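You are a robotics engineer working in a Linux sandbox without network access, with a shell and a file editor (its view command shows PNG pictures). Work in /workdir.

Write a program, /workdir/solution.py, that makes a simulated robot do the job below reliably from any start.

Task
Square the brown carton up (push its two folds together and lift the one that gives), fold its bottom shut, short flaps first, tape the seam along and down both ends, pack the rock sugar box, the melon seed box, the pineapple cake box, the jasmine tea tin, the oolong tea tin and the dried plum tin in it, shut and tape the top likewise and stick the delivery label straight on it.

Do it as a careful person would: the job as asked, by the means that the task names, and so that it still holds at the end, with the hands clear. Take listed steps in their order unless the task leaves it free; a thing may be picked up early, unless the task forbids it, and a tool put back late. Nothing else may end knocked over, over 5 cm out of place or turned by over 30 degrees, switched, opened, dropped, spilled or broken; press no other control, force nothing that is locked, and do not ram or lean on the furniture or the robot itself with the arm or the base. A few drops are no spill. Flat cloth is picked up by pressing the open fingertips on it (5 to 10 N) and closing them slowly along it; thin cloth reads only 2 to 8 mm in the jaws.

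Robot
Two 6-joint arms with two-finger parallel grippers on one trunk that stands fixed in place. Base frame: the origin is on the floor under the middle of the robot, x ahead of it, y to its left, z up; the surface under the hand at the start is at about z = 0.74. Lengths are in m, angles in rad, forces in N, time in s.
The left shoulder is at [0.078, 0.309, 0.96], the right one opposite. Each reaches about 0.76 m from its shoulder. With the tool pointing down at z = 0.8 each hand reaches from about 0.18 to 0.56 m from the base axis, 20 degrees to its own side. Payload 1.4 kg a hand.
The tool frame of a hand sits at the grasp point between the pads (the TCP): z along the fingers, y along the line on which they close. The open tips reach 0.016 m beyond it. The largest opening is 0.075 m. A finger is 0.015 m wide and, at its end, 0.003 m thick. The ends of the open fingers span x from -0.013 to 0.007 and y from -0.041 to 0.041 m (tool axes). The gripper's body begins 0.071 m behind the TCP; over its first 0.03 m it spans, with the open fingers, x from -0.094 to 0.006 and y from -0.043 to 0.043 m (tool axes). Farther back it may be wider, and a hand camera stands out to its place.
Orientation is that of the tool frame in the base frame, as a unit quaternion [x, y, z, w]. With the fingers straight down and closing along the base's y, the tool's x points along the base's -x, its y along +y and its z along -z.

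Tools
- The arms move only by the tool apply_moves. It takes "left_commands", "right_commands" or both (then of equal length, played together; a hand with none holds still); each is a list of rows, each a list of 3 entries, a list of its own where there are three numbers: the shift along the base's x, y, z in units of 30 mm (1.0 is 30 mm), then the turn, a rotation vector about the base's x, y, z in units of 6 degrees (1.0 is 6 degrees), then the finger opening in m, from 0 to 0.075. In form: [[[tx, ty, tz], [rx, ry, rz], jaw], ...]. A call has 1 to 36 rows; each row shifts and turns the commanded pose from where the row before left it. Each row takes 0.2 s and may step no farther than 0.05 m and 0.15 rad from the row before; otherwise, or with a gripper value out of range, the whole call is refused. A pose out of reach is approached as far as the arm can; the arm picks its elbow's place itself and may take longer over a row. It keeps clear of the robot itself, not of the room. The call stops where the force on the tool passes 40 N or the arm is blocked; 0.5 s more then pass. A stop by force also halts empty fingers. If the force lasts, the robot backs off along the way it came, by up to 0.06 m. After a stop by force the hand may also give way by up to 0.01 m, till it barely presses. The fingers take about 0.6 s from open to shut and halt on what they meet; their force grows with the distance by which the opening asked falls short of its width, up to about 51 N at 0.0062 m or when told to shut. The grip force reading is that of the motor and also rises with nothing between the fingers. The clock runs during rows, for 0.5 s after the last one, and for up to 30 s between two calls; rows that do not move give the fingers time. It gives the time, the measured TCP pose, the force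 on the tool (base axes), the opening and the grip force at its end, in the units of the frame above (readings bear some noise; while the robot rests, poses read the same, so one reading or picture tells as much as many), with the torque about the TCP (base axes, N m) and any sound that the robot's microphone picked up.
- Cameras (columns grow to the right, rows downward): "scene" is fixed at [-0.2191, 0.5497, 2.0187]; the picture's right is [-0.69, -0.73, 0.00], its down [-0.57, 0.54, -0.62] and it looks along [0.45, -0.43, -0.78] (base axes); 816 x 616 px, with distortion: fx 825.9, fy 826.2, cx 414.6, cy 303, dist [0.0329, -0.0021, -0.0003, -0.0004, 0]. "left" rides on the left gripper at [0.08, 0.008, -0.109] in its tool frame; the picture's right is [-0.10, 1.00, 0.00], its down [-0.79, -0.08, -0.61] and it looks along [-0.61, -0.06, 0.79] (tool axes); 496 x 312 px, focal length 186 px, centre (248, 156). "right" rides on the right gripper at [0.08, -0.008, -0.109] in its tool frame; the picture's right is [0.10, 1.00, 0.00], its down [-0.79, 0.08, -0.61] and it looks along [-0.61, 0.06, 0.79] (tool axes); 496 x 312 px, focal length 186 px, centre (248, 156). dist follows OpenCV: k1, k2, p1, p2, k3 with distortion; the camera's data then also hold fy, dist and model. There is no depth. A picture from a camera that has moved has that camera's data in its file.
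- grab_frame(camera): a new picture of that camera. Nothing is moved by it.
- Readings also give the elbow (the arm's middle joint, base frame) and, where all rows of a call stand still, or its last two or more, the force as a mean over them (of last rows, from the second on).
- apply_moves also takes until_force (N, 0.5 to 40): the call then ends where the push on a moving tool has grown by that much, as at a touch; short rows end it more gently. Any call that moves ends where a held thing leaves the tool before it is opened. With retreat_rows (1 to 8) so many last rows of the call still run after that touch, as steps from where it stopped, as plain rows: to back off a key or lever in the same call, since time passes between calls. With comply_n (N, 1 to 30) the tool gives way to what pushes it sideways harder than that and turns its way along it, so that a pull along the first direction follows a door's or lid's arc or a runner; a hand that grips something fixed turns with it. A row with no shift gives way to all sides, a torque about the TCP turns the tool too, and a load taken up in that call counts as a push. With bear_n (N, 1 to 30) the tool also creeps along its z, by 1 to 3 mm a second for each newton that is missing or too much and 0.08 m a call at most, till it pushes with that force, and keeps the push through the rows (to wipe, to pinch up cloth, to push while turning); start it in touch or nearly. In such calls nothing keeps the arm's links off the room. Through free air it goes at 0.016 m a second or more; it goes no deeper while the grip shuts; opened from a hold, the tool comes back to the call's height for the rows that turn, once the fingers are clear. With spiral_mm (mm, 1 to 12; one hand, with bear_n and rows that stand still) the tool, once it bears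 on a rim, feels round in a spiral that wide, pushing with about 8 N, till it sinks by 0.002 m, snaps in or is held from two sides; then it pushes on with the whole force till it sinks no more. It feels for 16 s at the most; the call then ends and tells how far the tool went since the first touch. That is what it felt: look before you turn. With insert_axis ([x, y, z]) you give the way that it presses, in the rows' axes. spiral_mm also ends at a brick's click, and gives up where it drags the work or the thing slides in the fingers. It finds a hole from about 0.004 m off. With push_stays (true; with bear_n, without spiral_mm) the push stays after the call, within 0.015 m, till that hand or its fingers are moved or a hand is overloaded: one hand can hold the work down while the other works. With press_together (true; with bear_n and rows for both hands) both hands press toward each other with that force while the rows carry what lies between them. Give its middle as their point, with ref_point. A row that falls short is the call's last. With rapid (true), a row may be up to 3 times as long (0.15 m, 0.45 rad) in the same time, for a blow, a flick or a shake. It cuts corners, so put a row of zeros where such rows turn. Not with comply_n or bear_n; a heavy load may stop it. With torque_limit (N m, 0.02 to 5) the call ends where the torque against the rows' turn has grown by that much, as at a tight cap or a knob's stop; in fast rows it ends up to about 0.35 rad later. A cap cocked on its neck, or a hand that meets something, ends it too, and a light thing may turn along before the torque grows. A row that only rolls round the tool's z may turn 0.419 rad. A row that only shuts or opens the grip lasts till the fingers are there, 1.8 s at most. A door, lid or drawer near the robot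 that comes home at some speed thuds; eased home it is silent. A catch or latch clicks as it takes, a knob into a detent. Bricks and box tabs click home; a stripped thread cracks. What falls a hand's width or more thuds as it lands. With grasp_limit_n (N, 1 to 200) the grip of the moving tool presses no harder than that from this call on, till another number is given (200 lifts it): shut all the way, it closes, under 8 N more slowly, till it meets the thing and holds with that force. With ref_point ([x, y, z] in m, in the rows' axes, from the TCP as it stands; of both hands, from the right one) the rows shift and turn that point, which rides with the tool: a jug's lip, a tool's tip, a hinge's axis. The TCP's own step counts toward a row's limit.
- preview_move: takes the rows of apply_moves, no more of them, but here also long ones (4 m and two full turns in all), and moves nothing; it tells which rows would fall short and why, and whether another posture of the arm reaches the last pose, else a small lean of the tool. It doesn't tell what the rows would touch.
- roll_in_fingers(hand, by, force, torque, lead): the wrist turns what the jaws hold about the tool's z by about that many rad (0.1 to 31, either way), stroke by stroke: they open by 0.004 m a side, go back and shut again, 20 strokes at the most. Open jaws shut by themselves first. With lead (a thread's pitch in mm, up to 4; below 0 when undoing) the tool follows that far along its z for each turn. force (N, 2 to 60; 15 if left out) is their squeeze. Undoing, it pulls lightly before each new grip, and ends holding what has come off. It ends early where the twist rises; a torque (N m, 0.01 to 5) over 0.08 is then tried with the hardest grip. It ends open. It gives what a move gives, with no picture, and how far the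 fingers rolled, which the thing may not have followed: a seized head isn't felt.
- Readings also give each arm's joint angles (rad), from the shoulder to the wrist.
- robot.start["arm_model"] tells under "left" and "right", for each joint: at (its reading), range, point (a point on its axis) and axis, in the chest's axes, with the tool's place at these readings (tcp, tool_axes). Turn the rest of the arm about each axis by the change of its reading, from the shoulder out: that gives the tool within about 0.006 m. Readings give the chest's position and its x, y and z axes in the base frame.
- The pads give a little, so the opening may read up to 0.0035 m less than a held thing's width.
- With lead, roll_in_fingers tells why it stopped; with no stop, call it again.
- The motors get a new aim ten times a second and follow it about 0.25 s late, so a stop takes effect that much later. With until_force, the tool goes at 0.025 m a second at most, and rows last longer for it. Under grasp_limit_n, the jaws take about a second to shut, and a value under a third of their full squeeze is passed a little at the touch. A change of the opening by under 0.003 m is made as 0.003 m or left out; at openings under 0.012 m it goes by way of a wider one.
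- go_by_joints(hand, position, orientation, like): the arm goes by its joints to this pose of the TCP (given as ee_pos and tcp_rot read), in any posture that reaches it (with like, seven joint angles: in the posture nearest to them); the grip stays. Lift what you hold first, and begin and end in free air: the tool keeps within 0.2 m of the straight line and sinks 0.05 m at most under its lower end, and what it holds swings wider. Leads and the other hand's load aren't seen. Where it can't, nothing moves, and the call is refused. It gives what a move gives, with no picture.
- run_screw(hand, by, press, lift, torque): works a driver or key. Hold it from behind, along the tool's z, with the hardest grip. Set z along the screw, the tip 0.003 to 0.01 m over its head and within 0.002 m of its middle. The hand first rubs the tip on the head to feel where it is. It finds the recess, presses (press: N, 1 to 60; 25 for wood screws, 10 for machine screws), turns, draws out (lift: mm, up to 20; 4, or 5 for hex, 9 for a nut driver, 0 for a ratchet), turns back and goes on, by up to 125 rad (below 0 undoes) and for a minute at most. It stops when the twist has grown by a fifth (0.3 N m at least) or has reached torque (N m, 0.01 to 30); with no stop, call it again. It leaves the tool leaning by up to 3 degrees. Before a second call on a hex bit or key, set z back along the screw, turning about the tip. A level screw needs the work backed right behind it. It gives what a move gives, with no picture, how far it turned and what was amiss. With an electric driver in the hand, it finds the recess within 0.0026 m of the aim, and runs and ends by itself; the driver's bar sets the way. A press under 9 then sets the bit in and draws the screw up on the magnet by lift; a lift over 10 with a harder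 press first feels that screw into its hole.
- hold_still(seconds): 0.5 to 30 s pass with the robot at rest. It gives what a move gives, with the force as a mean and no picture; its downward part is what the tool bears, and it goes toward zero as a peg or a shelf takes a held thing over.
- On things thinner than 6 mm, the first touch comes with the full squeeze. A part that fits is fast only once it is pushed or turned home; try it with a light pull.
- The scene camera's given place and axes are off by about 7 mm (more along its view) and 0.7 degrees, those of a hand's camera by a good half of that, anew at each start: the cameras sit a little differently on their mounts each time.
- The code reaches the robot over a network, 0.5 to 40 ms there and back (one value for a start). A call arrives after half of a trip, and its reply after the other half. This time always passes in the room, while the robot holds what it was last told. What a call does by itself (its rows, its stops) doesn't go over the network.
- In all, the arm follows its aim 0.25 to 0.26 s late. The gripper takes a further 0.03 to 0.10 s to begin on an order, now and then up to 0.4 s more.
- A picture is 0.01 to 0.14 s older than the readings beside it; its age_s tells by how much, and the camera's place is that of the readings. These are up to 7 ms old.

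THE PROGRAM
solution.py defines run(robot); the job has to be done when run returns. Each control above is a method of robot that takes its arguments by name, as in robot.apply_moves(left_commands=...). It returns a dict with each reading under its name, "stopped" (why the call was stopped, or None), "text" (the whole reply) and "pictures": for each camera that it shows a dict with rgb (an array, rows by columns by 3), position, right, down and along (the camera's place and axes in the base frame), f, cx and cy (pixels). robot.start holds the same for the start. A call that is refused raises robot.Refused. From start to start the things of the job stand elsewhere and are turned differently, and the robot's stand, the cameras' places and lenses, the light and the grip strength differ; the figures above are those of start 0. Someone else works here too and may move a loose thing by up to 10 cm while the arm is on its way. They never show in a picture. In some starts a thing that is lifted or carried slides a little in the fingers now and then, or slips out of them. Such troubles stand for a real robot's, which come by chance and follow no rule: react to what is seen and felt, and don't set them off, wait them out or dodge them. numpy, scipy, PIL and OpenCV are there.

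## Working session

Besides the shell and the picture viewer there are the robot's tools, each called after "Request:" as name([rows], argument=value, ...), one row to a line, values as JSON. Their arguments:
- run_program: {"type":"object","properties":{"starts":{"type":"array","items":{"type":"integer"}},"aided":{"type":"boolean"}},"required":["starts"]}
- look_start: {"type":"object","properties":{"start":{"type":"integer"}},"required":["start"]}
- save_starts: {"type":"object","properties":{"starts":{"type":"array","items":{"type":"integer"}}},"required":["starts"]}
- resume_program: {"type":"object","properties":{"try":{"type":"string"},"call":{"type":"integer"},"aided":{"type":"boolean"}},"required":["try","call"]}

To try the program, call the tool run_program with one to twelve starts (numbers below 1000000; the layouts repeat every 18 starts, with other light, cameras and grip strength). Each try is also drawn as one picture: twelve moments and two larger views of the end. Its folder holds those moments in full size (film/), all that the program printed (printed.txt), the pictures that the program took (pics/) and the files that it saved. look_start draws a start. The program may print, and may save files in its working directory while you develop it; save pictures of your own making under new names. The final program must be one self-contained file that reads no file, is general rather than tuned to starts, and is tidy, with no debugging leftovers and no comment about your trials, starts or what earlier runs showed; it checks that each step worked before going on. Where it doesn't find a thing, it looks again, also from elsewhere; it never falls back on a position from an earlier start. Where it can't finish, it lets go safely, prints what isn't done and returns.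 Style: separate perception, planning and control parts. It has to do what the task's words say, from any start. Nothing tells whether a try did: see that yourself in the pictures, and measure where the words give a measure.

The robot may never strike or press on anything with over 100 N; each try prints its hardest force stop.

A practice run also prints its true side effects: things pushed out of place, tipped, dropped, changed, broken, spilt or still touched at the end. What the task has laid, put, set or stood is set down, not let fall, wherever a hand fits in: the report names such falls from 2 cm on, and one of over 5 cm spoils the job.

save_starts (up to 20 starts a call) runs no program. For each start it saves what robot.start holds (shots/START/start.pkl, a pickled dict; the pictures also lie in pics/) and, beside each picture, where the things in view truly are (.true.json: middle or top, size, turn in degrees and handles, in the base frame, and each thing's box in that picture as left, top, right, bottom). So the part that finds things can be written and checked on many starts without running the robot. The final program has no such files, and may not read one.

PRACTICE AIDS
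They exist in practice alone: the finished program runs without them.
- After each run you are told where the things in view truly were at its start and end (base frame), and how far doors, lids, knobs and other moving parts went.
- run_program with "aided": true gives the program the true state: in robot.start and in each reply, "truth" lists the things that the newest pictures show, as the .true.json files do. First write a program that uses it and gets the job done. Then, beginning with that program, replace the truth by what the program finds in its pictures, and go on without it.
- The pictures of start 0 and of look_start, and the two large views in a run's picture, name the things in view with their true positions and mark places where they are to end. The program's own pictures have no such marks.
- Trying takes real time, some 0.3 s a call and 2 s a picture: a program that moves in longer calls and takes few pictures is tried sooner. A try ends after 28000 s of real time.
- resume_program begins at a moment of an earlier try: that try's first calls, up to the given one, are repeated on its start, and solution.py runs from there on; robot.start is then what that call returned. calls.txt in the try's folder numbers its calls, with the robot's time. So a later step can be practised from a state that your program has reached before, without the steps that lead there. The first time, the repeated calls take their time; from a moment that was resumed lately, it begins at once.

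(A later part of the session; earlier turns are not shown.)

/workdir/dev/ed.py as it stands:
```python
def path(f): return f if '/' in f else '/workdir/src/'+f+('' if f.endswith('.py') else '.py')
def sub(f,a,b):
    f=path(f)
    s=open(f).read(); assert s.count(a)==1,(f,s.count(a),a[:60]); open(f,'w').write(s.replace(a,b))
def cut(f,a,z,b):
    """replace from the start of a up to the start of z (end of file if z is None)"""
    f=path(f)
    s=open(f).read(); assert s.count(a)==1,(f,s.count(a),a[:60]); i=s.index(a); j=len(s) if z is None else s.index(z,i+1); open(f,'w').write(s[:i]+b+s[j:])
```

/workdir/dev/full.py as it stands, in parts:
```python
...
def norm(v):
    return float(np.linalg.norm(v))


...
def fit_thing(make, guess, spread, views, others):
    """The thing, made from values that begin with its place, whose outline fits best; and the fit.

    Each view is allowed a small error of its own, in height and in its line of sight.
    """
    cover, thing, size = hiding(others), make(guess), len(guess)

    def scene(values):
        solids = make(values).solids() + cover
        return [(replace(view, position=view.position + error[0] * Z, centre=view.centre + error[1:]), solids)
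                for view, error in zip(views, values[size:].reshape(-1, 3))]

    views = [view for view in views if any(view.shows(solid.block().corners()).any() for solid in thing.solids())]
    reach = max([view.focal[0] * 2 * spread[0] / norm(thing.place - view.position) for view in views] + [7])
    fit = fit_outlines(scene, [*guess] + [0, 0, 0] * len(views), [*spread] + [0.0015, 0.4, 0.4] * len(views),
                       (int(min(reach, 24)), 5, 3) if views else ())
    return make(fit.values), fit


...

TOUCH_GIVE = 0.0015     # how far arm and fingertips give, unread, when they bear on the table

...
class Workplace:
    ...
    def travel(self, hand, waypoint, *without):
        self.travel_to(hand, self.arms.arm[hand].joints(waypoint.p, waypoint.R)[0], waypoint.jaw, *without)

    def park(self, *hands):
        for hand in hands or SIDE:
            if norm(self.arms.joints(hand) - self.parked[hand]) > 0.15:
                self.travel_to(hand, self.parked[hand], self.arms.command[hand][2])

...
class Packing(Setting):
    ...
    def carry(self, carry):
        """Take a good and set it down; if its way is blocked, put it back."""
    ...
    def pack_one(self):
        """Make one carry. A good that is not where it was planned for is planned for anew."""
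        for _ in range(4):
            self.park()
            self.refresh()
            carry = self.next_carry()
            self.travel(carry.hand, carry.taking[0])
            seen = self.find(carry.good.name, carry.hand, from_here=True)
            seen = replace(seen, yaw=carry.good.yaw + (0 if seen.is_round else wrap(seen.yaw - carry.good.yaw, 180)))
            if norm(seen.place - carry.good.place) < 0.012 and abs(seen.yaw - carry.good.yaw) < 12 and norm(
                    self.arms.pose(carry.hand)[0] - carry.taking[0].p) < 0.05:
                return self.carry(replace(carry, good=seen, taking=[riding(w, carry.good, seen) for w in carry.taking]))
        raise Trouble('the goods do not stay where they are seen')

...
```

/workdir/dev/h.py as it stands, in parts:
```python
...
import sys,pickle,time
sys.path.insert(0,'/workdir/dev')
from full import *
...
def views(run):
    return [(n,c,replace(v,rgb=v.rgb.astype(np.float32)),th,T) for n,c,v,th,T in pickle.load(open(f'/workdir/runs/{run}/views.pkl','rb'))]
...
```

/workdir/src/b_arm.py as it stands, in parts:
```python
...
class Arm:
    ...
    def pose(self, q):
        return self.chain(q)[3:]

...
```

```bash
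cd /workdir && cat > /tmp/e.py <<'EOF'
import sys; sys.path.insert(0,'/workdir/dev')
from ed import *
sub('d_wfind','TOUCH_GIVE = 0.0015','TOUCH_GIVE = 0.0022')
sub('d_wfind','[0.0015, 0.4, 0.4] * len(views)','[0.0025, 0.6, 0.6] * len(views)')
sub('j_pack',''' and abs(seen.yaw - carry.good.yaw) < 12 and norm(
                    self.arms.pose(carry.hand)[0] - carry.taking[0].p) < 0.05:
''',''' and abs(seen.yaw - carry.good.yaw) < 12:
                if norm(self.arms.pose(carry.hand)[0] - carry.taking[0].p) > 0.03:
                    self.park(OTHER[carry.hand])
                    self.travel(carry.hand, carry.taking[0])
''')
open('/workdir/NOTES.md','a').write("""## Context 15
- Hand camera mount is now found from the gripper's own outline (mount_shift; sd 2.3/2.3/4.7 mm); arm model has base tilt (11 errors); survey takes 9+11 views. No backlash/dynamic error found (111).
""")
EOF
python3 /tmp/e.py; cat src/f0_plan.py src/f1_carton.py
```

```text
# ======================================================================================
# Planning: manoeuvres and where to do them
# ======================================================================================

class NoRoom(Trouble):
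    """No place of the carton suits some work."""


@dataclass
class Leg:
    """A part of a manoeuvre: waypoints by hand, for one hand or for both in step."""
    chains: dict
    speed: float = 0.08     # 0 for any free way to the waypoint
    rows: int = 1           # at least so many to each waypoint
    exact: bool = False     # what friction leaves of the error is taken out at its end
    level: bool = False     # the same for hands that slide a thing over the table
    feels: bool = False     # it ends on the table; the error in height that this shows is allowed for in later legs
    hold: float = 0.0       # seconds to stay at its end
    width: tuple = None     # the opening has to end between these
    slack: float = 0.04     # the hands have to end this near to their waypoints
    sound: str = None       # what has to be heard during it
    after: object = None    # how the thing that is worked on stands at its end
    swept: tuple = ()       # blocks that have to be clear of the other things
    comfort: float = 1.0    # it is rated no higher than this


def reach(hand, waypoint):
    return Leg({hand: [waypoint]}, 0)


def move(hand, *waypoints, **details):
    return Leg({hand: list(waypoints)}, **details)


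def both(*pairs, **details):
    return Leg({hand: [pair[hand] for pair in pairs] for hand in SIDE}, **details)


def pinch_card(hand, waypoint):
    return move(hand, replace(waypoint, jaw=0), rows=4, width=(0.0005, 0.007))


def release(hand, waypoint, **details):
    return move(hand, waypoint, rows=3, **details)


class Planner:
    """Rates manoeuvres with a thing, given the arms, their postures and loads, and the other things."""

    def __init__(self, arms, postures, loads, blocks, table):
        self.arms, self.loads, self.blocks, self.table = arms, loads, blocks, table
        self.resting = {hand: arms[hand].balls(postures[hand], OPEN, loads[hand]) + vec(0, 0, 0, 0.02) for hand in SIDE}
        self.rim = np.vstack([block.rim() for block in blocks + ROBOT_BODY])
        self.rim = self.rim[(self.rim[:, 2] > TABLE - 0.01) & (self.rim[:, 0] < 0.85)]

    def room_for(self, *blocks):
        return min(block.distance(self.rim).min() for block in blocks)

    def footing(self, carton):
        """How safely the carton stands there: on the table and clear of the other things."""
        hull = carton.hull()
        stands_on = carton.place + (hull.corners() - hull.middle) * (0.5 if carton.lying else 1.0)
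        return min(self.room_for(hull), self.table.room_at(stands_on).min()) / 0.025

    def rate(self, legs, thing, floor=0.0):
        """How comfortable a manoeuvre is, in joint room and clearance; the rating stops once it is under floor."""
        worst = min([leg.comfort for leg in legs] + [self.room_for(*leg.swept) / 0.02 for leg in legs if leg.swept])
        for leg in legs:
            for hand, chain in leg.chains.items():
                for waypoint in chain:
                    if worst < floor:
                        return worst
                    worst = min(worst, self.arms[hand].aims(waypoint, self.loads[hand])[1] / 0.3)
        balls, commanded, work = dict(self.resting), dict(self.resting), blocks_of([thing])
        for leg in legs:
            later = work if leg.after is None else blocks_of([leg.after])
            spaces = {hand: Space(self.arms[hand], self.blocks + work * (leg.speed == 0), None, self.loads[hand],
                                  work if later is work else ()) for hand in leg.chains}
            for waypoints in zip(*leg.chains.values()):
                for (hand, space), w in zip(spaces.items(), waypoints):
                    if worst < floor:
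                        return worst
                    q = space.arm.joints(w.p, w.R)[0]
                    space.others, balls[hand] = balls[OTHER[hand]], space.arm.balls(q, w.jaw, space.load)
                    worst = min(worst, space.clearance(q, w.jaw, leg.speed == 0) / 0.02)
                    commanded[hand] = balls[hand]
                    if norm(w.force) > 4:
                        commanded[hand] = space.arm.balls(space.arm.aims(w, space.load)[0], w.jaw)
                        worst = min(worst, allowed(commanded[hand], commanded[OTHER[hand]]) / 0.012)
            work = later
        return worst

    def choose(self, options, thing, floor=0.0, enough=0.6):
        """The first way that is comfortable enough or else the best, and its rating; None if none is above floor."""
        best = None
        for legs in options:
            rating = self.rate(legs, thing, floor)
            if rating > floor:
                best, floor = legs, rating
                if rating >= enough:
                    break
        return best, floor

    def station(self, carton, place, yaw, leeway, work, enough=0.5):
        """Where the carton should stand for some work: where it is, or else as near to a place and yaw as is comfortable.

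        work(carton) gives each manoeuvre that is to be done there as its options and the carton at its start.
        """
        stations = [replace(carton, place=vec(x, y, TABLE), yaw=yaw + spin) for x in np.arange(0.24, 0.58, 0.015)
                    for y in np.arange(-0.36, 0.06, 0.015) for spin in np.arange(-leeway, leeway + 1, leeway / 4)]
        stations.sort(key=lambda c: norm(c.place - place) + 0.003 * abs(c.yaw - yaw))
        best, floor = None, 0.0
        for station in [carton] + stations:
            rating = self.footing(station)
            for options, start in work(station) if rating > floor + 0.05 else ():
                legs, found = self.choose(options, start, floor + 0.05, min(rating, enough))
                rating = min(rating, found if legs else -1)
                if legs is None:
                    break
            if rating > floor + 0.05:
                best, floor = station, rating + 0.1 * (station is carton)
                if floor >= enough:
                    break
        if best is None:
            raise NoRoom('there is no room to work on the carton')
        return best

    def route(self, carton, goal):
        """The places to slide the carton to, one after the other, so as to bring it to a goal."""
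        def rating(a, b, floor):
            return self.choose(shifting(a, moved_to(a, b)), a, floor, 0.25)[1]

        best, floor = [goal], rating(carton, goal, 0.0)
        stops = [replace(carton, place=(carton.place + goal.place) / 2 + vec(x, y, 0), yaw=carton.yaw + t * (goal.yaw - carton.yaw))
                 for x in np.arange(-0.09, 0.04, 0.03) for y in np.arange(-0.09, 0.07, 0.03) for t in (0.5, 0.2, 0.8)]
        for stop in sorted(stops, key=lambda c: norm(c.place - carton.place) + norm(c.place - goal.place)):
            if floor < 0.2 and self.footing(stop) > floor + 0.05:
                found = rating(carton, stop, floor)
                found = min(found, rating(stop, goal, floor)) if found > floor else floor
                if found > floor:
                    best, floor = [stop, goal], found
        return best


# ======================================================================================
# Planning: opening the carton and moving it about
# ======================================================================================

# The angle of the right wall, and the pushes on its fold, inward and down, that take it there.
SQUEEZE = [(2, 15, 0), (4, 25, 0.5), (6, 29, 1.5), (10, 27, 2.7), (15, 24, 4), (20, 19, 5), (30, 14, 5), (42, 11, 6),
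           (54, 8, 6.5), (66, 6.5, 8), (78, 5, 9), (90, 3, 12), (100, 1.2, 12)]
OVERBEND = [(110, 0, 10), (122, 0, 8), (130, 0, 7), (137, 0, 7)]
FLAT = 2                                    # the angle at which the flat carton lies
CAUGHT = 20                                 # from this angle on the open fingers can catch the right fold


def between(a, b, step=0.03):
    """A thing on its way from one place to another, the ends included."""
    spin = wrap(b.yaw - a.yaw)
    count = 2 + int(max(norm(b.place - a.place) / step, abs(spin) / 10))
    return [replace(a, place=a.place + (b.place - a.place) * t, yaw=a.yaw + spin * t) for t in np.linspace(0, 1, count)]


def passing(a, b):
    """How the carton may come to rest on its way from one place and shape to another."""
    if a.lying != b.lying:
        return [b]
    if isinstance(b, FlatCarton):
        return between(a, b)
    a = a.opened(15) if isinstance(a, FlatCarton) else a
    first, last = (np.minimum([c.shear, *c.flaps.values()], [100] + [90] * 4) for c in (a, b))
    count = max(len(between(a, b)), 2 + int(np.abs(last - first).max() / 11))
    return [replace(b, place=place, yaw=yaw, shear=shear, flaps=dict(zip(b.flaps, flaps))) for place, yaw, (shear, *flaps)
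            in zip(*(np.linspace(*ends, count) for ends in ((a.place, b.place), (a.yaw, b.yaw), (first, last))))]


def moved_to(thing, goal):
    return replace(thing, place=goal.place, yaw=goal.yaw)


def riding(waypoint, a, b):
    """A waypoint that goes along with a thing from one place to another."""
    return waypoint.turned(turn(Z, b.yaw - a.yaw), a.place).shifted(b.place - a.place)


def inward(hand, yaw, lean, slant):
    """Tool frame with the fingers down, leaning toward the other hand along yaw and slanting away from the robot."""
    return aim(yaw + 90, 90 - slant) @ turn(X, SIDE[hand] * lean)


def outward(hand, point, pitch):
    """Tool frame with the fingers pointing straight away from the arm's base."""
    return aim(azimuth(point - arm_base(hand)), pitch)


def sliding(flat, goal):
    """Ways to slide the flat carton to a goal, with a fingertip bearing on each half."""
    pairs = [((-0.15, 0), (0.15, 0)), ((-0.11, 0), (0.11, 0)), ((-0.165, -0.09), (0.12, 0)), ((-0.15, 0), (0.15, 0.08))]
    for spots, *pitches in itertools.product(pairs, *[(72, GRIPPING_PITCH)] * 2):
        def at(c, bear=0.0, up=0.0, drag=0.0):
            pair = {}
            for hand, spot, pitch in zip(SIDE, spots, pitches):
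                point, first, last = (f.place + turn(Z, f.yaw) @ vec(*spot, 0) for f in (c, flat, goal))
                pair[hand] = replace(pressing(point + (flat.size[2] + up) * Z, outward(hand, point, pitch), 0),
                                     force=drag * (last - first) / max(0.02, norm(last - first)) - bear * Z)
            return pair

        yield [*(reach(hand, at(flat, up=0.07)[hand]) for hand in SIDE),
               both(at(flat, up=0.01)), both(at(flat, 5), rows=3),
               both(*(at(c, 5, drag=3.2) for c in between(flat, goal)), speed=0.05, rows=2, level=True, after=goal),
               both(at(goal), at(goal, up=0.07), rows=3)]


def astride(foot, along, R, angle, push=0.0, bear=0.0):
    """The open hand astride the right fold: one fingertip bears on the top wall, the other pushes from outside."""
    wall, jaw = 2 * HALF_WIDTH, 0.065
    top = BOARD + wall * sin(angle)
    up = top - jaw * R[2, 1]
    out = max(wall * cos(angle) - (top - up) * (R[:, 2] @ along) / R[2, 2], up * cos(angle) / sin(angle))
    outer = foot + (out + BOARD / 2) * along + up * Z
    return replace(pressing(outer + jaw / 2 * R[:, 1], R, 0, jaw), force=-push * along - bear * Z,
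                   point=at_height(outer + jaw * R[:, 1], outer[2]))


def squaring(carton):
    """Ways to push the two folds together, lift the right one and bend the creases well past square.

    The left fingertip is planted beside the left fold. The shut right hand starts the right fold on its way,
    with the edge of its tips right on the crease, where the flat carton gives best; then it catches the fold
    between its open fingers, to bear it over. The carton may stand open at the start.
    """
    flat, shear = carton.flattened(), max(FLAT, carton.shear)
    along, ahead = heading(flat.yaw), heading(flat.yaw + 90)
    swept = (standing_block(flat.place - 0.02 * along, (0.41, flat.size[1], 0.16), flat.yaw),
             standing_block(flat.fold(LEFT) - 0.055 * along, (0.11, flat.size[1], 0.11), flat.yaw, TABLE + 0.05))
    for offset, slant in itertools.product((0, -0.03, 0.03), (0, 12)):
        foot = flat.fold(RIGHT) - 0.149 * along + offset * ahead

        def stopping(angle, push=0.0):
            R = inward(LEFT, flat.yaw, np.interp(angle, [30, 90], [32, 42]), slant + 7)
            return replace(pressing(flat.fold(LEFT) - 0.008 * along + offset * ahead, R, 0),
                           force=0.9 * push * along - (3 + push / 3) * (push > 0) * Z)

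        def lifting(angle, push=0.0, bear=0.0):
            R = inward(RIGHT, flat.yaw, 22 if shear < 5 else 10, slant + max(0, angle - 10) / 6)
            up = 0.15 * sin(angle) + (0.002 if shear < 5 else -0.005)
            return fingertip(foot + (0.15 * cos(angle) + 0.003) * along + up * Z, R, -push * along - bear * Z)

        def bending(angle, *forces):
            return astride(foot, along, inward(RIGHT, flat.yaw, 22, slant + 15), angle, *forces)

        def squeezing(right, first, last, after):
            stages = [(first, 3, 2 * (first > FLAT))] + [stage for stage in SQUEEZE if first <= stage[0] <= last]
            return both(*({LEFT: stopping(*stage[:2]), RIGHT: right(*stage)} for stage in stages), rows=4, after=after)

        caught = max(CAUGHT, shear - 8)
        catching = bending(caught).shifted(0.008 * along)
        beside = {LEFT: stopping(shear).shifted(0.008 * Z), RIGHT: catching.shifted(0.05 * Z)}
        starting = []
        if shear < CAUGHT:
            touching = pressing(foot + 0.168 * along, lifting(shear).R, 4)
            starting = [move(RIGHT, touching, rows=4, feels=True),
                        move(RIGHT, lifting(shear).shifted((0.012 + shear / 4000) * along), rows=2, exact=True),
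                        replace(squeezing(lifting, shear, 78, flat.opened(78)), hold=1),
                        both(*({LEFT: stopping(angle, 3), RIGHT: lifting(angle).shifted(gap * along)}
                               for angle, gap in ((60, 0), (42, 0.005), (30, 0.025))), rows=2, after=flat.opened(30)),
                        move(RIGHT, lifting(30).shifted(0.025 * along + 0.06 * Z), beside[RIGHT].shifted(0.02 * Z))]
            beside[RIGHT] = touching.shifted(0.012 * Z, force=NONE)
        yield [*(reach(hand, beside[hand].shifted(0.07 * Z)) for hand in SIDE), both(beside, exact=True, swept=swept),
               *starting, move(RIGHT, catching, after=flat.opened(caught)), squeezing(bending, caught, 100, flat.opened(100)),
               move(LEFT, *(stopping(100).shifted(up * Z - out * along) for up, out in ((0.004, 0), (0.05, 0.035), (0.19, 0.06)))),
               move(RIGHT, *(bending(*stage) for stage in OVERBEND), rows=4, hold=12, after=flat.opened(135)),
               move(RIGHT, bending(125, 0, 4), bending(110, 0, 3), bending(100, 0, 2), bending(93),
                    bending(93).shifted(0.06 * Z + 0.03 * along), rows=3, after=flat.opened(90))]


def dragging(carton, goal):
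    """Ways to pinch an upright long flap and slide the carton to a goal."""
    way = between(carton, goal)
    for pitch, along, side, flip, hand in itertools.product((85, 65, 45), (0, -0.06, 0.06), LONG_FLAPS, (0, 180), SIDE):
        if carton.flaps[side] < 20:
            grasp = on_flap(carton, side, Waypoint(carton.hinge(side)[0] + (FLAP - 0.015) * Z + along * carton.along,
                                                   aim(carton.yaw + flip, pitch), 0.04))
            end = riding(grasp, carton, goal)
            yield [reach(hand, grasp.shifted(0.07 * Z)), move(hand, grasp), pinch_card(hand, grasp),
                   move(hand, *(replace(riding(grasp, carton, c), jaw=0, force=0.5 * Z) for c in way), speed=0.06,
                        level=True, after=goal, swept=[c.hull() for c in way[1:]]),
                   release(hand, end), move(hand, end.shifted(0.07 * Z))]


def at_end(hand, point, yaw, lean, slant, push=0.0, gap=0.0, lift=0.0):
    """A hand with its fingertips at its end of the carton, in line with a point in the carton's middle."""
    return fingertip(point - SIDE[hand] * (HALF_LENGTH + 0.005 + gap) * heading(yaw), inward(hand, yaw, lean, slant),
                     SIDE[hand] * push * heading(yaw) + lift * Z)


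def shoving(carton, goal):
    """Ways to slide the carton to a goal between the fingertips of both hands."""
    way, height = between(carton, goal), carton.middle()[2] - TABLE + 0.01
    push = 7 if carton.taped and not carton.lying else 4.5
    leans = (35, 22) if carton.lying or min(carton.flaps[side] for side in SHORT_FLAPS) < 30 else (30, 20, 12)

    def handiest(hand, arm):
        def room(stance):
            return min(0.25, *(arm.aims(at_end(hand, c.point(up=height), c.yaw, *stance, push))[1] for c in (carton, goal)))

        return sorted(itertools.product(leans, (20, 0, 35, 50)), key=room, reverse=True)[:4]

    for stances in itertools.product(*(handiest(hand, Arm(hand)) for hand in SIDE)):
        def at(c, share, gap=0.0, back=0.0):
            pair = {hand: at_end(hand, c.point(up=height), c.yaw, *stance, share * push, gap) for hand, stance in zip(SIDE, stances)}
            return {hand: w.shifted(-back * w.R[:, 2]) for hand, w in pair.items()}

        yield [*(reach(hand, at(carton, 0, 0.016, 0.05)[hand]) for hand in SIDE),
               both(at(carton, 0, 0.014), at(carton, 1), rows=3),
               both(*(at(c, 1) for c in way), at(goal, 1), rows=2, level=True, after=goal, swept=[c.hull() for c in way[1:]]),
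               both(at(goal, 0, 0.014), at(goal, 0, 0.016, 0.05), rows=2)]


def shifting(carton, goal):
    """Ways to slide the carton to a goal, whatever its shape."""
    if isinstance(carton, FlatCarton):
        return sliding(carton, goal)
    return itertools.chain(() if carton.lying else dragging(carton, goal), shoving(carton, goal))


def rolling(carton):
    """Ways to take the carton between the fingertips at its centre of mass and roll it over its far edge.

    The hands lift it and turn it through most of the way in the air; the table takes it round the rest.
    """
    grip, hull = carton.balance() - 0.005 * carton.across, carton.hull()
    high, back = grip[2] - TABLE, ((hull.corners() - grip) @ carton.across).max()
    radius, start = math.hypot(back, high), azimuth((-back, high))
    after = replace(carton, lying=False) if carton.lying else replace(carton, lying=True, taped=True, flaps=UNFOLDED)
    bear = 2 if after.taped else 1.5    # the open flaps take less
    for first, drift, lean in itertools.product((65, 55), (0, -0.02, -0.04), (42, 33)):
        def at(point, turned, push, gap=0.0, lift=0.0):
            """An untaped carton tends to fold up again; a skewed grip holds it square."""
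            skew = (0 if after.taped else 0.007) * (cos(turned) * Z + sin(turned) * carton.across)
            return {hand: at_end(hand, point - SIDE[hand] * skew, carton.yaw, lean, max(5, first - turned), push, gap, lift)
                    for hand in SIDE}

        def arc(turned):
            edge = at_height(grip, TABLE) + (drift - high) * carton.across
            return edge + radius * (cos(start - turned) * carton.across + sin(start - turned) * Z)

        def in_air(share):
            height = radius * max(sin(start - spin * share - ahead) for ahead in (-10, 5, 20)) + 0.01
            return at(at_height(grip + (arc(lands) - grip) * share, TABLE + height), spin * share, 9, lift=0.8)

        spin, lands, end = first - 5, first - 13, arc(90)
        after = replace(after, place=at_height(after.place + end - after.balance(), TABLE))
        over_edge = [at(arc(turned) - 0.003 * Z, max(spin, turned), 9, lift=-bear) for turned in (lands, (lands + 90) / 2, 90, 90)]
        upper = standing_block(grip + drift / 2 * carton.across, (0.23, 2 * radius, 0.2), carton.yaw, TABLE + 0.09)
        yield [*(reach(hand, at(grip + 0.07 * Z, 15, 0, 0.035)[hand]) for hand in SIDE),
               both(at(grip, 0, 0, 0.012), exact=True),
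               both(at(grip, 0, 3), at(grip, 0, 9), rows=3, slack=0.022),
               both(*map(in_air, np.linspace(0, 1, 6)), *over_edge, speed=0.06, rows=3, after=after,
                    swept=(upper, after.hull()), comfort=(spin - (start - 90) + 16) / 30),
               both(at(end, 90, 0), at(end, 90, 0, 0.015), rows=3),
               both(at(end + 0.07 * Z, first - 25, 0, 0.04))]
```

```bash
cd /workdir && cat src/f2_flaps.py src/f3_tape.py | grep -v '^$'; grep -v '^ *$' runs/110_start48/log.txt | cut -c1-170 | tail -32
```

```text
# ======================================================================================
# Planning: the flaps
# ======================================================================================
# A flap's angle, with the push on a short flap or the torque on a long one that takes it there.
SHORT_PUSH = [(0, 1), (10, 3), (20, 4), (30, 5), (45, 5), (60, 5), (75, 5), (92, 5), (110, 5), (125, 5), (135, 6)]
LONG_TWIST = [(0, 0), (10, 0.3), (20, 0.45), (35, 0.4), (50, 0.3), (65, 0.28), (80, 0.27)]
def on_flap(carton, side, waypoint, angle=None):
    """A waypoint that is given for an upright flap, turned with that flap."""
    hinge, way, _ = carton.hinge(side)
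    return waypoint.turned(turn(way, -(carton.flaps[side] if angle is None else angle)), hinge)
def bracing(carton, hand):
    """Ways to steady the carton by its near flap: the legs that take hold and those that let go."""
    for pitch, flip in itertools.product((50, 70, 35, 95), (0, 180)):
        along = SIDE[hand] * carton.along
        grasp = on_flap(carton, NEAR, Waypoint(carton.hinge(NEAR)[0] + 0.05 * Z - 0.06 * along,
                                               aim(azimuth(along), pitch, flip), 0.05))
        above = grasp.turned(turn(carton.along, 12), grasp.p).shifted(0.052 * Z - 0.02 * along)
        yield ([reach(hand, above), move(hand, grasp), pinch_card(hand, grasp),
                move(hand, replace(grasp, jaw=0, force=-3 * Z), rows=3)],
               [move(hand, replace(grasp, jaw=0), rows=2), release(hand, grasp), move(hand, above)])
def folding_short(carton, side, farthest):
    """Ways to push a short flap in with the hand on its side, near the wall that the other hand steadies."""
    square = replace(carton, shear=90)
    result = riding_wall(square, carton).with_flaps(**{side: 0.6 * farthest})
    for (take_hold, let_go), slant in itertools.product(bracing(carton, OTHER[side]), (20, 30, None)):
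        def pushing(angle, push, lean=None, radius=0.06):
            stance = riding_wall(replace(carton, shear=np.interp(angle, [0, 30], [carton.shear, 90])), carton)
            hinge, way, into = stance.hinge(side)
            out, onward = cos(angle) * Z + sin(angle) * into, cos(angle) * into - sin(angle) * Z
            aside = np.interp(angle, [30, 75], [0.04, 0]) if slant is None else np.interp(angle, [45, 75], [0.05, 0.026])
            tip = hinge + SIDE[side] * aside * way + radius * out - 0.005 * onward
            lean = np.interp(angle, [30, 60, 110], [30, 18, 4]) if lean is None else lean
            if slant is None:
                return fingertip(tip - 0.006 * onward, aim(azimuth(SIDE[side] * carton.along), 68 - 0.8 * lean), push * onward)
            return fingertip(tip, inward(side, carton.yaw, lean, slant - np.interp(angle, [40, 90], [0, 15])), push * onward)
        yield [*take_hold, reach(side, pushing(-30, 0, 30, 0.095)),
               move(side, pushing(-20, 0), after=result.with_flaps(**{side: farthest})),
               move(side, *(pushing(*stage) for stage in SHORT_PUSH if stage[0] <= farthest), rows=4, hold=7),
               move(side, *(pushing(angle, 0) for angle in (100, 70, 40) if angle < farthest),
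                    pushing(25, 0, 30, 0.1), rows=2, after=result),
               *let_go]
def riding_wall(carton, before):
    """The carton shifted so that its near wall is where it was before."""
    return replace(carton, place=carton.place + before.wall(NEAR)[0] - carton.wall(NEAR)[0])
def keeping_down(carton):
    """Ways for the right fingertip to keep the right flap down: the legs that press it, and the one that leaves it."""
    hinge, _, into = carton.hinge(RIGHT)
    first = min(carton.flaps[RIGHT], 75)
    for flip, pitch in ((0, 85), (180, 60), (0, 70), (180, 80)):
        def down(angle, push, up=0.0):
            return pressing(hinge - 0.036 * carton.across + 0.052 * (cos(angle) * Z + sin(angle) * into) + (0.002 + up) * Z,
                            aim(carton.yaw + flip, pitch), push)
        yield ([reach(RIGHT, down(first, 0, 0.075)),
                move(RIGHT, down(first, 0, 0.012), down((first + 95) / 2, 1.8), down(95, 3), rows=4,
                     after=carton.with_flaps(right=88))],
               [move(RIGHT, down(85, 0), down(first, 0, 0.075), rows=3)])
def folding_long(carton, side):
    """Ways to pinch a long flap at its left end and fold it; the hand lies so flat that it passes the other one.
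    The right flap is kept down while the first long flap goes over it.
    """
    hinge, way, _ = carton.hinge(side)
    aids = keeping_down(carton) if side == FAR else [([], [])]
    for (press, leave), pitch in itertools.product(aids, (6, 12, 0)):
        grasp = Waypoint(hinge - 0.095 * carton.along + 0.046 * Z, aim(carton.yaw, pitch), 0.04)
        def folded(angle, torque=0.0, push=3.0 if carton.taped else 5.0, jaw=0.0):
            return replace(on_flap(carton, side, grasp, angle), jaw=jaw, force=-push * Z, point=hinge, torque=-torque * way)
        def state(angle):
            return carton.with_flaps(**{side: angle, RIGHT: 88})
        taken, loose = on_flap(carton, side, grasp), folded(50, 0, 0, 0.025)
        stages = [stage for stage in LONG_TWIST if stage[0] >= min(carton.flaps[side] - 5, 80)]
        yield [reach(LEFT, taken.shifted(0.03 * Z - 0.06 * carton.along)),
               move(LEFT, taken.shifted(0.004 * Z - 0.045 * carton.along), exact=True), move(LEFT, taken, slack=0.012),
               pinch_card(LEFT, taken), *press,
               *(move(LEFT, folded(*stage), rows=4, hold=12 * (stage is stages[-1]), width=(0.0005, 0.008), slack=0.02,
                      after=state(stage[0])) for stage in stages),
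               move(LEFT, replace(loose, jaw=0), rows=6, after=state(50)), release(LEFT, loose),
               move(LEFT, loose.shifted(0.005 * Z - 0.05 * carton.along), loose.shifted(0.05 * Z - 0.06 * carton.along),
                    after=state(46)), *leave]
# ======================================================================================
# Planning: the tape gun
# ======================================================================================
GUN_WEIGHT, GUN_BALANCE = 4.3, vec(0.03, 0.005, 0)
GUN_BALLS = np.array([[*(GUN_ROLL + 0.026 * heading(a)), 0.03] for a in range(0, 360, 60)]
                     + [[u, -0.0185, 0, 0.016] for u in (-0.14, -0.115, -0.09)]
                     + [[0.105, -0.02, 0, 0.029], [0.128, -0.037, 0, 0.026]])
ROLLER_RADIUS, HANDLE_WIDTH = 0.011, (0.015, 0.026)
@dataclass
class GunGrip:
    """How the right hand holds the gun: the pose of the tool in the gun's frame."""
    p: np.ndarray
    R: np.ndarray
    def load(self):
        return Load(GUN_WEIGHT, (GUN_BALANCE - self.p) @ self.R,
                    np.column_stack([(GUN_BALLS[:, :3] - self.p) @ self.R, GUN_BALLS[:, 3]]))
    def waypoint(self, p, R, **details):
        """The hand's waypoint for a pose of the gun."""
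        return Waypoint(p + R @ self.p, R @ self.R, **details)
    def roller(self, p, R):
        """Where the roller is at a pose of the tool."""
        return p + R @ self.R.T @ (GUN_ROLLER - self.p)
    def rolling(self, roller, onward, rise, force=NONE):
        """Waypoint for the roller's place, the level way that it goes and the handle's angle above that way."""
        head, side = -cos(rise) * onward - sin(rise) * Z, np.cross(Z, onward)
        R = np.column_stack([head, np.cross(side, head), side])
        return self.waypoint(roller - R @ GUN_ROLLER, R, force=force, point=roller)
# For taping, the hand's camera has to be on the side of the gun's head.
TAPING_GRIP = GunGrip(vec(-0.046, -0.0185, -0.008), aim(180, 100))
def taking_gun(gun):
    """Ways to grip the gun for taping; the jaws may turn it a little as they shut."""
    for spin in (0, 6, 12):
        grasp = TAPING_GRIP.waypoint(*gun.pose(), jaw=0.06)
        after = replace(gun, yaw=gun.yaw + spin, place=at_height(grasp.p + turn(Z, spin) @ (gun.place - grasp.p), TABLE))
        grasp = riding(grasp, gun, after)
        yield [reach(RIGHT, grasp.shifted(0.085 * Z)), move(RIGHT, grasp.shifted(0.012 * Z), exact=True),
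               move(RIGHT, grasp, speed=0.03, exact=True),
               move(RIGHT, replace(grasp, jaw=0), rows=5, width=HANDLE_WIDTH, after=after)]
def nudging_gun(gun, goal):
    """Ways to slide the gun over the table by its handle. To get farther out, the hand leans over."""
    way = between(gun, goal)
    for lean, (pitch, hold) in itertools.product((0, 15), ((60, -0.058), (46, -0.055), (75, -0.085))):
        grasp = GunGrip(vec(hold, GUN_HANDLE[1], 0), turn(X, -lean) @ aim(0, pitch)).waypoint(*gun.pose(), jaw=0.05)
        end = riding(grasp, gun, goal)
        yield [reach(RIGHT, grasp.shifted(0.08 * Z)), move(RIGHT, grasp, exact=True),
               move(RIGHT, replace(grasp, jaw=0), rows=4, width=HANDLE_WIDTH),
               move(RIGHT, *(replace(riding(grasp, gun, g), jaw=0, force=Z) for g in way), speed=0.05, rows=2, exact=True,
                    after=goal, swept=blocks_of(way[1:])),
               release(RIGHT, end), move(RIGHT, end.shifted(0.08 * Z))]
def gun_staging(planner, gun):
    """The nearest place of the gun in which it can be gripped for taping."""
    places = [replace(gun, place=gun.place + vec(x, y, 0), yaw=gun.yaw + spin) for spin in range(0, 91, 10)
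              for x in np.arange(-0.12, 0.07, 0.03) for y in np.arange(-0.06, 0.1, 0.03)]
    places.sort(key=lambda place: norm(place.place - gun.place) + 0.002 * (place.yaw - gun.yaw))
    for enough in (0.4, 0.15):
        for place in places:
            if planner.choose(taking_gun(place), place, enough)[0] and (place is places[0] or (
                    planner.table.room_at(place.place)[0] > 0.06 and planner.choose(nudging_gun(gun, place), gun, enough)[0])):
                return gun if place is places[0] else place
    raise Trouble('no way to take the tape gun')
ROLLER_END = HALF_LENGTH + BOARD / 2 + ROLLER_RADIUS     # where the roller is when it bears on an end wall
def on_seam(carton, onward=0.0, across=0.0, up=0.0):
    """A point given from the middle of the shut flaps; onward is the way of taping, from right to left."""
    return carton.top() + 0.0008 * Z - onward * carton.along + across * carton.across + up * Z
def roller_at(carton, onward, up, rise, forward=0.0, down=0.0):
    """Waypoint that has the gun's roller in line with the seam, and pushes with it."""
    return TAPING_GRIP.rolling(on_seam(carton, onward, 0, up), -carton.along, rise, -forward * carton.along - down * Z)
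def on_flaps(carton, up, push, jaw=0.05, against=0.0):
    """Waypoint that has a left finger over each long flap, and pushes down and against the way of taping."""
    pitch = GRIPPING_PITCH - np.interp(up, [0.02, 0.09], [0, 18])
    return fingertip(on_seam(carton, 0.05, 0, up), aim(carton.yaw, pitch), against * carton.along - push * Z, jaw)
def shutting(carton):
    """The legs that press both long flaps shut; the fingers stay wide apart while the gap between the flaps is."""
    closing = [(0.005, 0), (0.005, 6)] if carton.is_shut() else [(0.04, 1, OPEN), (0.025, 6, OPEN), (0.015, 9, 0.06)]
    return [reach(LEFT, on_flaps(carton, 0.09, 0, OPEN)), move(LEFT, on_flaps(carton, 0.068, 0, OPEN), rows=3, exact=True),
            move(LEFT, *(on_flaps(carton, *stage) for stage in closing), on_flaps(carton, 0.005, 12), rows=4, slack=0.018,
                 after=carton.with_flaps(**SHUT))]
def taping_on(carton, sound=None):
    """Ways to lay the tape up the right end and along the top, while the left hand holds the flaps shut."""
    def along_top(places, rise):
        return [roller_at(carton, onward, ROLLER_RADIUS, rise, 1, 7) for onward in places]
    for swing in (50, 35):
        def edge(push, up=0.0):
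            return pressing(on_seam(carton, 0.02, 0.064, up), aim(carton.yaw - swing, 42), push)
        yield [
            reach(RIGHT, roller_at(carton, -ROLLER_END - 0.035, 0.03, 100)),
            move(RIGHT, roller_at(carton, -ROLLER_END - 0.02, -0.05, 100), exact=True),
            *shutting(carton),
            both(*({LEFT: on_flaps(carton, 0.005, 12, against=max(0, push - 2.5)),
                    RIGHT: roller_at(carton, -ROLLER_END, up, 100, push)} for up, push in (
                (-0.05, 0), (-0.05, 6), (-0.05, 6), (-0.032, 6), (-0.014, 6), (-0.002, 5), (0.008, 1))), rows=4, sound=sound),
            move(RIGHT, roller_at(carton, -ROLLER_END, 0.026, 95), roller_at(carton, -0.1, 0.023, 90),
                 roller_at(carton, -0.1, ROLLER_RADIUS, 85, 0, 7), *along_top((-0.075, -0.05), 80), rows=4, sound=sound),
            move(LEFT, on_flaps(carton, 0.007, 0), on_flaps(carton, 0.05, 0).shifted(-0.03 * carton.along), rows=3),
            move(LEFT, edge(0, 0.04), edge(0), edge(7), rows=4),
            move(RIGHT, *along_top((-0.025, 0, 0.025, 0.05, 0.075), 75), *along_top([0.1], 60), rows=4, sound=sound),
            move(LEFT, edge(0), edge(0, 0.02), rows=3)]
def taping_off(carton, sound=None, sunk=0.0):
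    """Ways to lay the tape down the left end and cut it, while the left hand steadies the carton.
    sunk is how much lower the roller seems to be than it is, as felt on the top.
    """
    def roller(beyond, up, rise, back=0.0, down=0.0):
        return roller_at(carton, ROLLER_END + beyond, up - sunk, rise, -back, down)
    for steady, swing, low in itertools.product((GRIPPING_PITCH, 40), (50, 35), (30, 38)):
        def brace(push, up=0.0, against=0.0):
            spot = pressing(on_seam(carton, 0.03, 0.038, up), aim(carton.yaw - swing, steady - 200 * up), push)
            return replace(spot, force=spot.force - against * carton.along)
        firm = steady == GRIPPING_PITCH
        stages = [{LEFT: brace(12, 0, (1 + 1.5 * firm) * push / 5), RIGHT: roller(0, up, low, push * (1 + 0.25 * firm))}
                  for up, push in ((-0.014, 2), (-0.015, 4.6), (-0.028, 4.6), (-0.044, 4.6), (-0.058, 4.6))]
        yield [
            move(RIGHT, roller(-0.016, 0.016, 43, 0, 1), roller(0.026, 0.022, low), roller(0.024, -0.016, low), rows=4),
            move(LEFT, brace(0, 0.02), brace(0), brace(12), rows=3),
            both(*stages[:2], rows=4, slack=0.025), both(*stages[2:], rows=4, slack=0.025, sound=sound),
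            move(RIGHT, *(roller(0, -0.058, rise, 4) for rise in (44, 50, 55, 60)), rows=4),
            both({LEFT: brace(12), RIGHT: roller(0.025, -0.052, 52)}, rows=4),
            move(LEFT, brace(0), brace(0, 0.04).shifted(0.025 * carton.across), rows=3)]
   8 [437 -88 742] y-97 t0 sh21 B 0 -0 0 0 T 0 -0 0 0 r e[ 1 -2  6] F[ 1  0 -1]
   9 [437 -88 743] y-97 t1 sh94 B 0 -0 0 0 T 0 -0 0 0 l e[-3 -1  2] F[-1  0 -4] r e[-5 -9  3] F[  0   4 -12]
   11 [ 432 -104  742] y-96 t0 sh135 B 0 -0 0 0 T 0 -0 0 0 r e[ -8 -14   7] F[  1   4 -12]
   12 [ 433 -104  742] y-96 t0 sh92 B 0 -0 0 0 T 0 -0 0 0 r e[-2 -1 -3] F[ 2 -1  0]
   saw [ 431 -106  742] y-96 sh92 1 4 -1 -3 | true [ 433 -104  742] y-96 t0 sh92 B 0 0 0 0 T 0 -0 0 0
1 square_up call 88 cpu 5 [ 433 -104  742] y-96 t0 sh92 B 0 0 0 0 T 0 -0 0 0
   4 [ 323 -106  865] y-95 t90 sh98 B 0 0 0 0 T -0 -0 0 0 l e[-27  -3   4] F[ 4 -8 -3] r e[-5  4  3] F[ 2  7 -2]
   saw [ 326 -107  866] y-97 sh100 1 0 3 -4 | true [ 331 -106  866] y-98 t90 sh100 B 0 0 0 0 T -0 -0 -1 0
2 stand_up call 103 cpu 1 [ 331 -106  866] y-98 t90 sh100 B 0 0 0 0 T -0 -0 -1 0
   3 [ 346 -119  867] y-87 t90 sh93 B 0 0 2 0 T -0 -0 -0 0 l e[-2  1  0] F[0 0 0]
   saw [ 341 -120  866] y-87 sh93 1 0 4 -3 | true [ 346 -118  866] y-87 t90 sh93 B 0 0 1 0 T -0 -0 -0 0
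   3 [ 342 -113  868] y-88 t90 sh91 B 0 0 3 0 T -0 -0 -0 0 l e[-3  1  1] F[1 0 0]
   saw [ 338 -114  866] y-88 sh92 1 0 3 -3 | true [ 341 -113  866] y-88 t90 sh91 B 0 0 1 0 T -0 -0 0 0
   3 [ 342 -111  868] y-88 t91 sh90 B 0 0 2 0 T -0 -0 0 0 l e[-2  0  2] F[ 1  0 -1]
   saw [ 336 -112  866] y-87 sh91 1 0 3 -3 | true [ 341 -111  866] y-88 t90 sh90 B 0 0 1 0 T -0 -0 0 0
   5 [ 335 -112  866] y-87 t90 sh90 B 0 0 2 0 T -0 -0 0 0 r e[-1 -2  0] F[ 0  1 -1]
   at leg 6 of 11 [344 -94 867] y-85 t90 sh87 B 0 15 3 0 T -0 -0 0 0 [ -9. -38.  49.] 0.0
Trying again: stopped in row 36 (right hand): the force on the tool passed its limit at 40 N (the readings are from after the stop).
   recover at call 145 [344 -94 867] y-85 t90 sh87 B 0 15 3 0 T -0 -0 0 0
   saw [341 -73 866] y-84 sh85 1 17 4 -4 | true [346 -72 866] y-84 t90 sh85 B 0 6 1 0 T -0 -0 -1 0
   3 [350 -99 867] y-87 t90 sh91 B 0 6 2 0 T -0 -0 -1 0 l e[ 2 -1  2] F[-1  0  1]
   saw [ 345 -102  866] y-87 sh92 0 16 3 -3 | true [349 -99 866] y-87 t90 sh91 B 0 6 1 0 T -0 -0 -1 0
   5 [346 -99 866] y-87 t90 sh91 B 0 6 2 0 T -0 -0 -0 0 r e[4 9 0] F[-1  0 -1]
   7 [348 -98 866] y-87 t90 sh90 B 0 84 3 0 T -0 -0 -1 0 r e[ 1 11  0] F[ 2 -1  1]
   saw [ 344 -100  866] y-86 sh90 1 83 3 -3 | true [348 -98 866] y-87 t90 sh90 B 0 84 1 0 T -0 -0 -1 0
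   3 [ 350 -104  866] y-87 t90 sh91 B 0 84 2 0 T -0 -0 -0 0 l e[2 0 2] F[ 2 -1  0]
   saw [ 346 -105  866] y-87 sh91 1 83 3 -3 | true [ 350 -104  866] y-87 t90 sh91 B 0 84 1 0 T -0 -0 -0 0
   5 [ 351 -103  866] y-86 t90 sh89 B 0 84 4 0 T -0 -0 -0 0 l e[ 1 -2  3] F[ 1 -1 -1]
   at leg 6 of 11 [ 366 -115  866] y-89 t90 sh87 B 2 84 4 0 T -0 -0 -0 0 [-17.  60.  50.] 0.0
Trying again: the left hand is not where it should be.
   recover at call 211 [ 366 -115  866] y-89 t90 sh87 B 2 84 4 0 T -0 -0 -0 0
TROUBLE in 3 right hand out of reach, approached as far as the arm can: row 5 (row 5: joint 4 at its end (1 is at the shoulder) | go:2346 < draw_back:2587 < back_off:2595
```

```bash
cd /workdir && cat > solution.py <<'EOF'
import numpy as np, cv2
def run(robot):
    P=[robot.grab_frame(camera=c)['pictures'][c]['rgb'] for c in ('scene','left','right')]
    s=cv2.resize(P[0][130:440,230:630],None,fx=2,fy=2,interpolation=cv2.INTER_CUBIC); h=np.vstack([p[::-1,::-1] for p in P[1:]])[:620]
    cv2.imwrite('/workdir/v/a.png',np.hstack([s,h])[:,:,::-1])
    print({k:robot.start[k] for k in robot.start if 'pos' in k or 'angles' in k or 'force' in k})
EOF
sed -n 205,213p runs/110_start48/calls.txt
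```

```text
205 485.7 s apply_moves
206 487.4 s apply_moves
207 488.6 s apply_moves
208 492.9 s apply_moves
209 494.0 s apply_moves
210 501.7 s apply_moves
211 503.8 s apply_moves
212 505.1 s apply_moves
213 506.1 s apply_moves
```

Request:
resume_program(try="110_start48", call=211, aided=true)

```text
start 48: the program ran to its end; ended at 504 s after 3 calls; force stops 1, the hardest at 40 N; side effects: tea carton front bottom is still touched; tea carton left bottom is still touched; picture: runs/113_start48/film.png
truly, at the start (base frame, m): rock sugar box middle [0.392, 0.275, 0.758], turned 57.0 degrees; brown carton inside top [0.455, -0.052, 0.818], turned -85.0 degrees; melon seed box middle [0.502, 0.233, 0.759], turned 36.0 degrees; pineapple cake box middle [0.499, 0.132, 0.755], turned -41.0 degrees; jasmine tea tin middle [0.632, 0.176, 0.76], turned -52.0 degrees; oolong tea tin middle [0.77, 0.181, 0.76], turned 44.0 degrees; dried plum tin middle [0.687, 0.26, 0.757], turned -84.0 degrees; delivery label middle [0.74, 0.022, 0.815], turned -88.0 degrees; brown carton front bottom flap middle [0.411, -0.055, 0.742], turned to 0.0 degrees (shut 90.0, open 0.0); brown carton left bottom flap middle [0.412, -0.02, 0.748], turned to 0.0 degrees (shut 90.0, open 0.0); brown carton back bottom flap middle [0.423, -0.205, 0.751], turned to 0.0 degrees (shut 90.0, open 0.0); brown carton left wall middle [0.497, -0.013, 0.748], turned to 2.0 degrees (shut 90.0, open 0.0); brown carton back wall middle [0.512, -0.198, 0.751], turned to 178.0 degrees (shut 90.0, open 0.0); brown carton left top flap middle [0.582, -0.007, 0.748], turned to 0.0 degrees (shut 90.0, open 0.0); brown carton front top flap middle [0.588, -0.041, 0.742], turned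 to 0.0 degrees (shut 90.0, open 0.0); brown carton back top flap middle [0.6, -0.191, 0.751], turned to 0.0 degrees (shut 90.0, open 0.0)
truly, at the end (base frame, m): brown carton middle [0.366, -0.115, 0.866], turned -89.0 degrees; rock sugar box middle [0.392, 0.275, 0.758], turned 57.0 degrees; brown carton inside top [0.443, -0.114, 0.911], turned -89.0 degrees; melon seed box middle [0.502, 0.233, 0.759], turned 36.0 degrees; pineapple cake box middle [0.499, 0.132, 0.755], turned -41.0 degrees; jasmine tea tin middle [0.632, 0.176, 0.76], turned -52.0 degrees; oolong tea tin middle [0.77, 0.181, 0.76], turned 44.0 degrees; dried plum tin middle [0.687, 0.26, 0.757], turned -84.0 degrees; delivery label middle [0.74, 0.022, 0.815], turned -88.0 degrees; brown carton front bottom flap middle [0.369, -0.115, 0.955], turned to 3.5 degrees (shut 90.0, open 0.0); brown carton left bottom flap middle [0.441, -0.007, 0.951], turned to 2.4 degrees (shut 90.0, open 0.0); brown carton right bottom flap middle [0.446, -0.191, 0.917], turned to 84.0 degrees (shut 90.0, open 0.0); brown carton left wall middle [0.442, -0.006, 0.866], turned to 87.4 degrees (shut 90.0, open 0.0); brown carton right wall middle [0.445, -0.229, 0.866], turned to 87.4 degrees (shut 90.0, open 0.0); brown carton back bottom flap middle [0.52, -0.119, 0.955], turned to 0.0 degrees (shut 90.0, open 0.0); brown carton left top flap middle [0.442, -0.006, 0.781], turned to -0.0 degrees (shut 90.0, open 0.0)
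truly, parts that move: brown carton front bottom flap turns from 90 (shut) to 0 (open) degrees: 0 at the start, 0 to 4.4 on the way, 3.5 at the end; brown carton left bottom flap turns from 90 (shut) to 0 (open) degrees: 0 at the start, 0 to 2.4 on the way, 2.4 at the end; brown carton back bottom flap turns from 90 (shut) to 0 (open) degrees: 0 at the start, 0 to 0 on the way, 0 at the end; brown carton left wall turns from 90 (shut) to 0 (open) degrees: 2 at the start, 2 to 135 on the way, 87.4 at the end; brown carton back wall turns from 90 (shut) to 0 (open) degrees: 178 at the start, 45 to 178 on the way, 92.5 at the end; brown carton left top flap turns from 90 (shut) to 0 (open) degrees: 0 at the start, 0 to 0 on the way, -0 at the end; brown carton front top flap turns from 90 (shut) to 0 (open) degrees: 0 at the start, -7.1 to 0.1 on the way, -7.1 at the end; brown carton back top flap turns from 90 (shut) to 0 (open) degrees: 0 at the start, 0 to 1.5 on the way, 1.4 at the end
{'left_ee_pos': [0.4059, 0.0352, 0.9391], 'left_ft_force': [-3.8, 13.6, 25.6], 'left_gripper_force': 39.7, 'left_joint angles': [0.621, 0.677, 0.0, 1.063, 1.283, 1.299, -0.803], 'right_ee_pos': [0.3695, -0.1674, 0.9661], 'right_ft_force': [2.2, -6.0, 4.4], 'right_gripper_force': 52.1, 'right_joint angles': [0.175, 0.248, 0.0, 1.651, 1.236, 0.855, -1.353], 'chest position': [-0.0004, 0.0001, 0.96]}
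```

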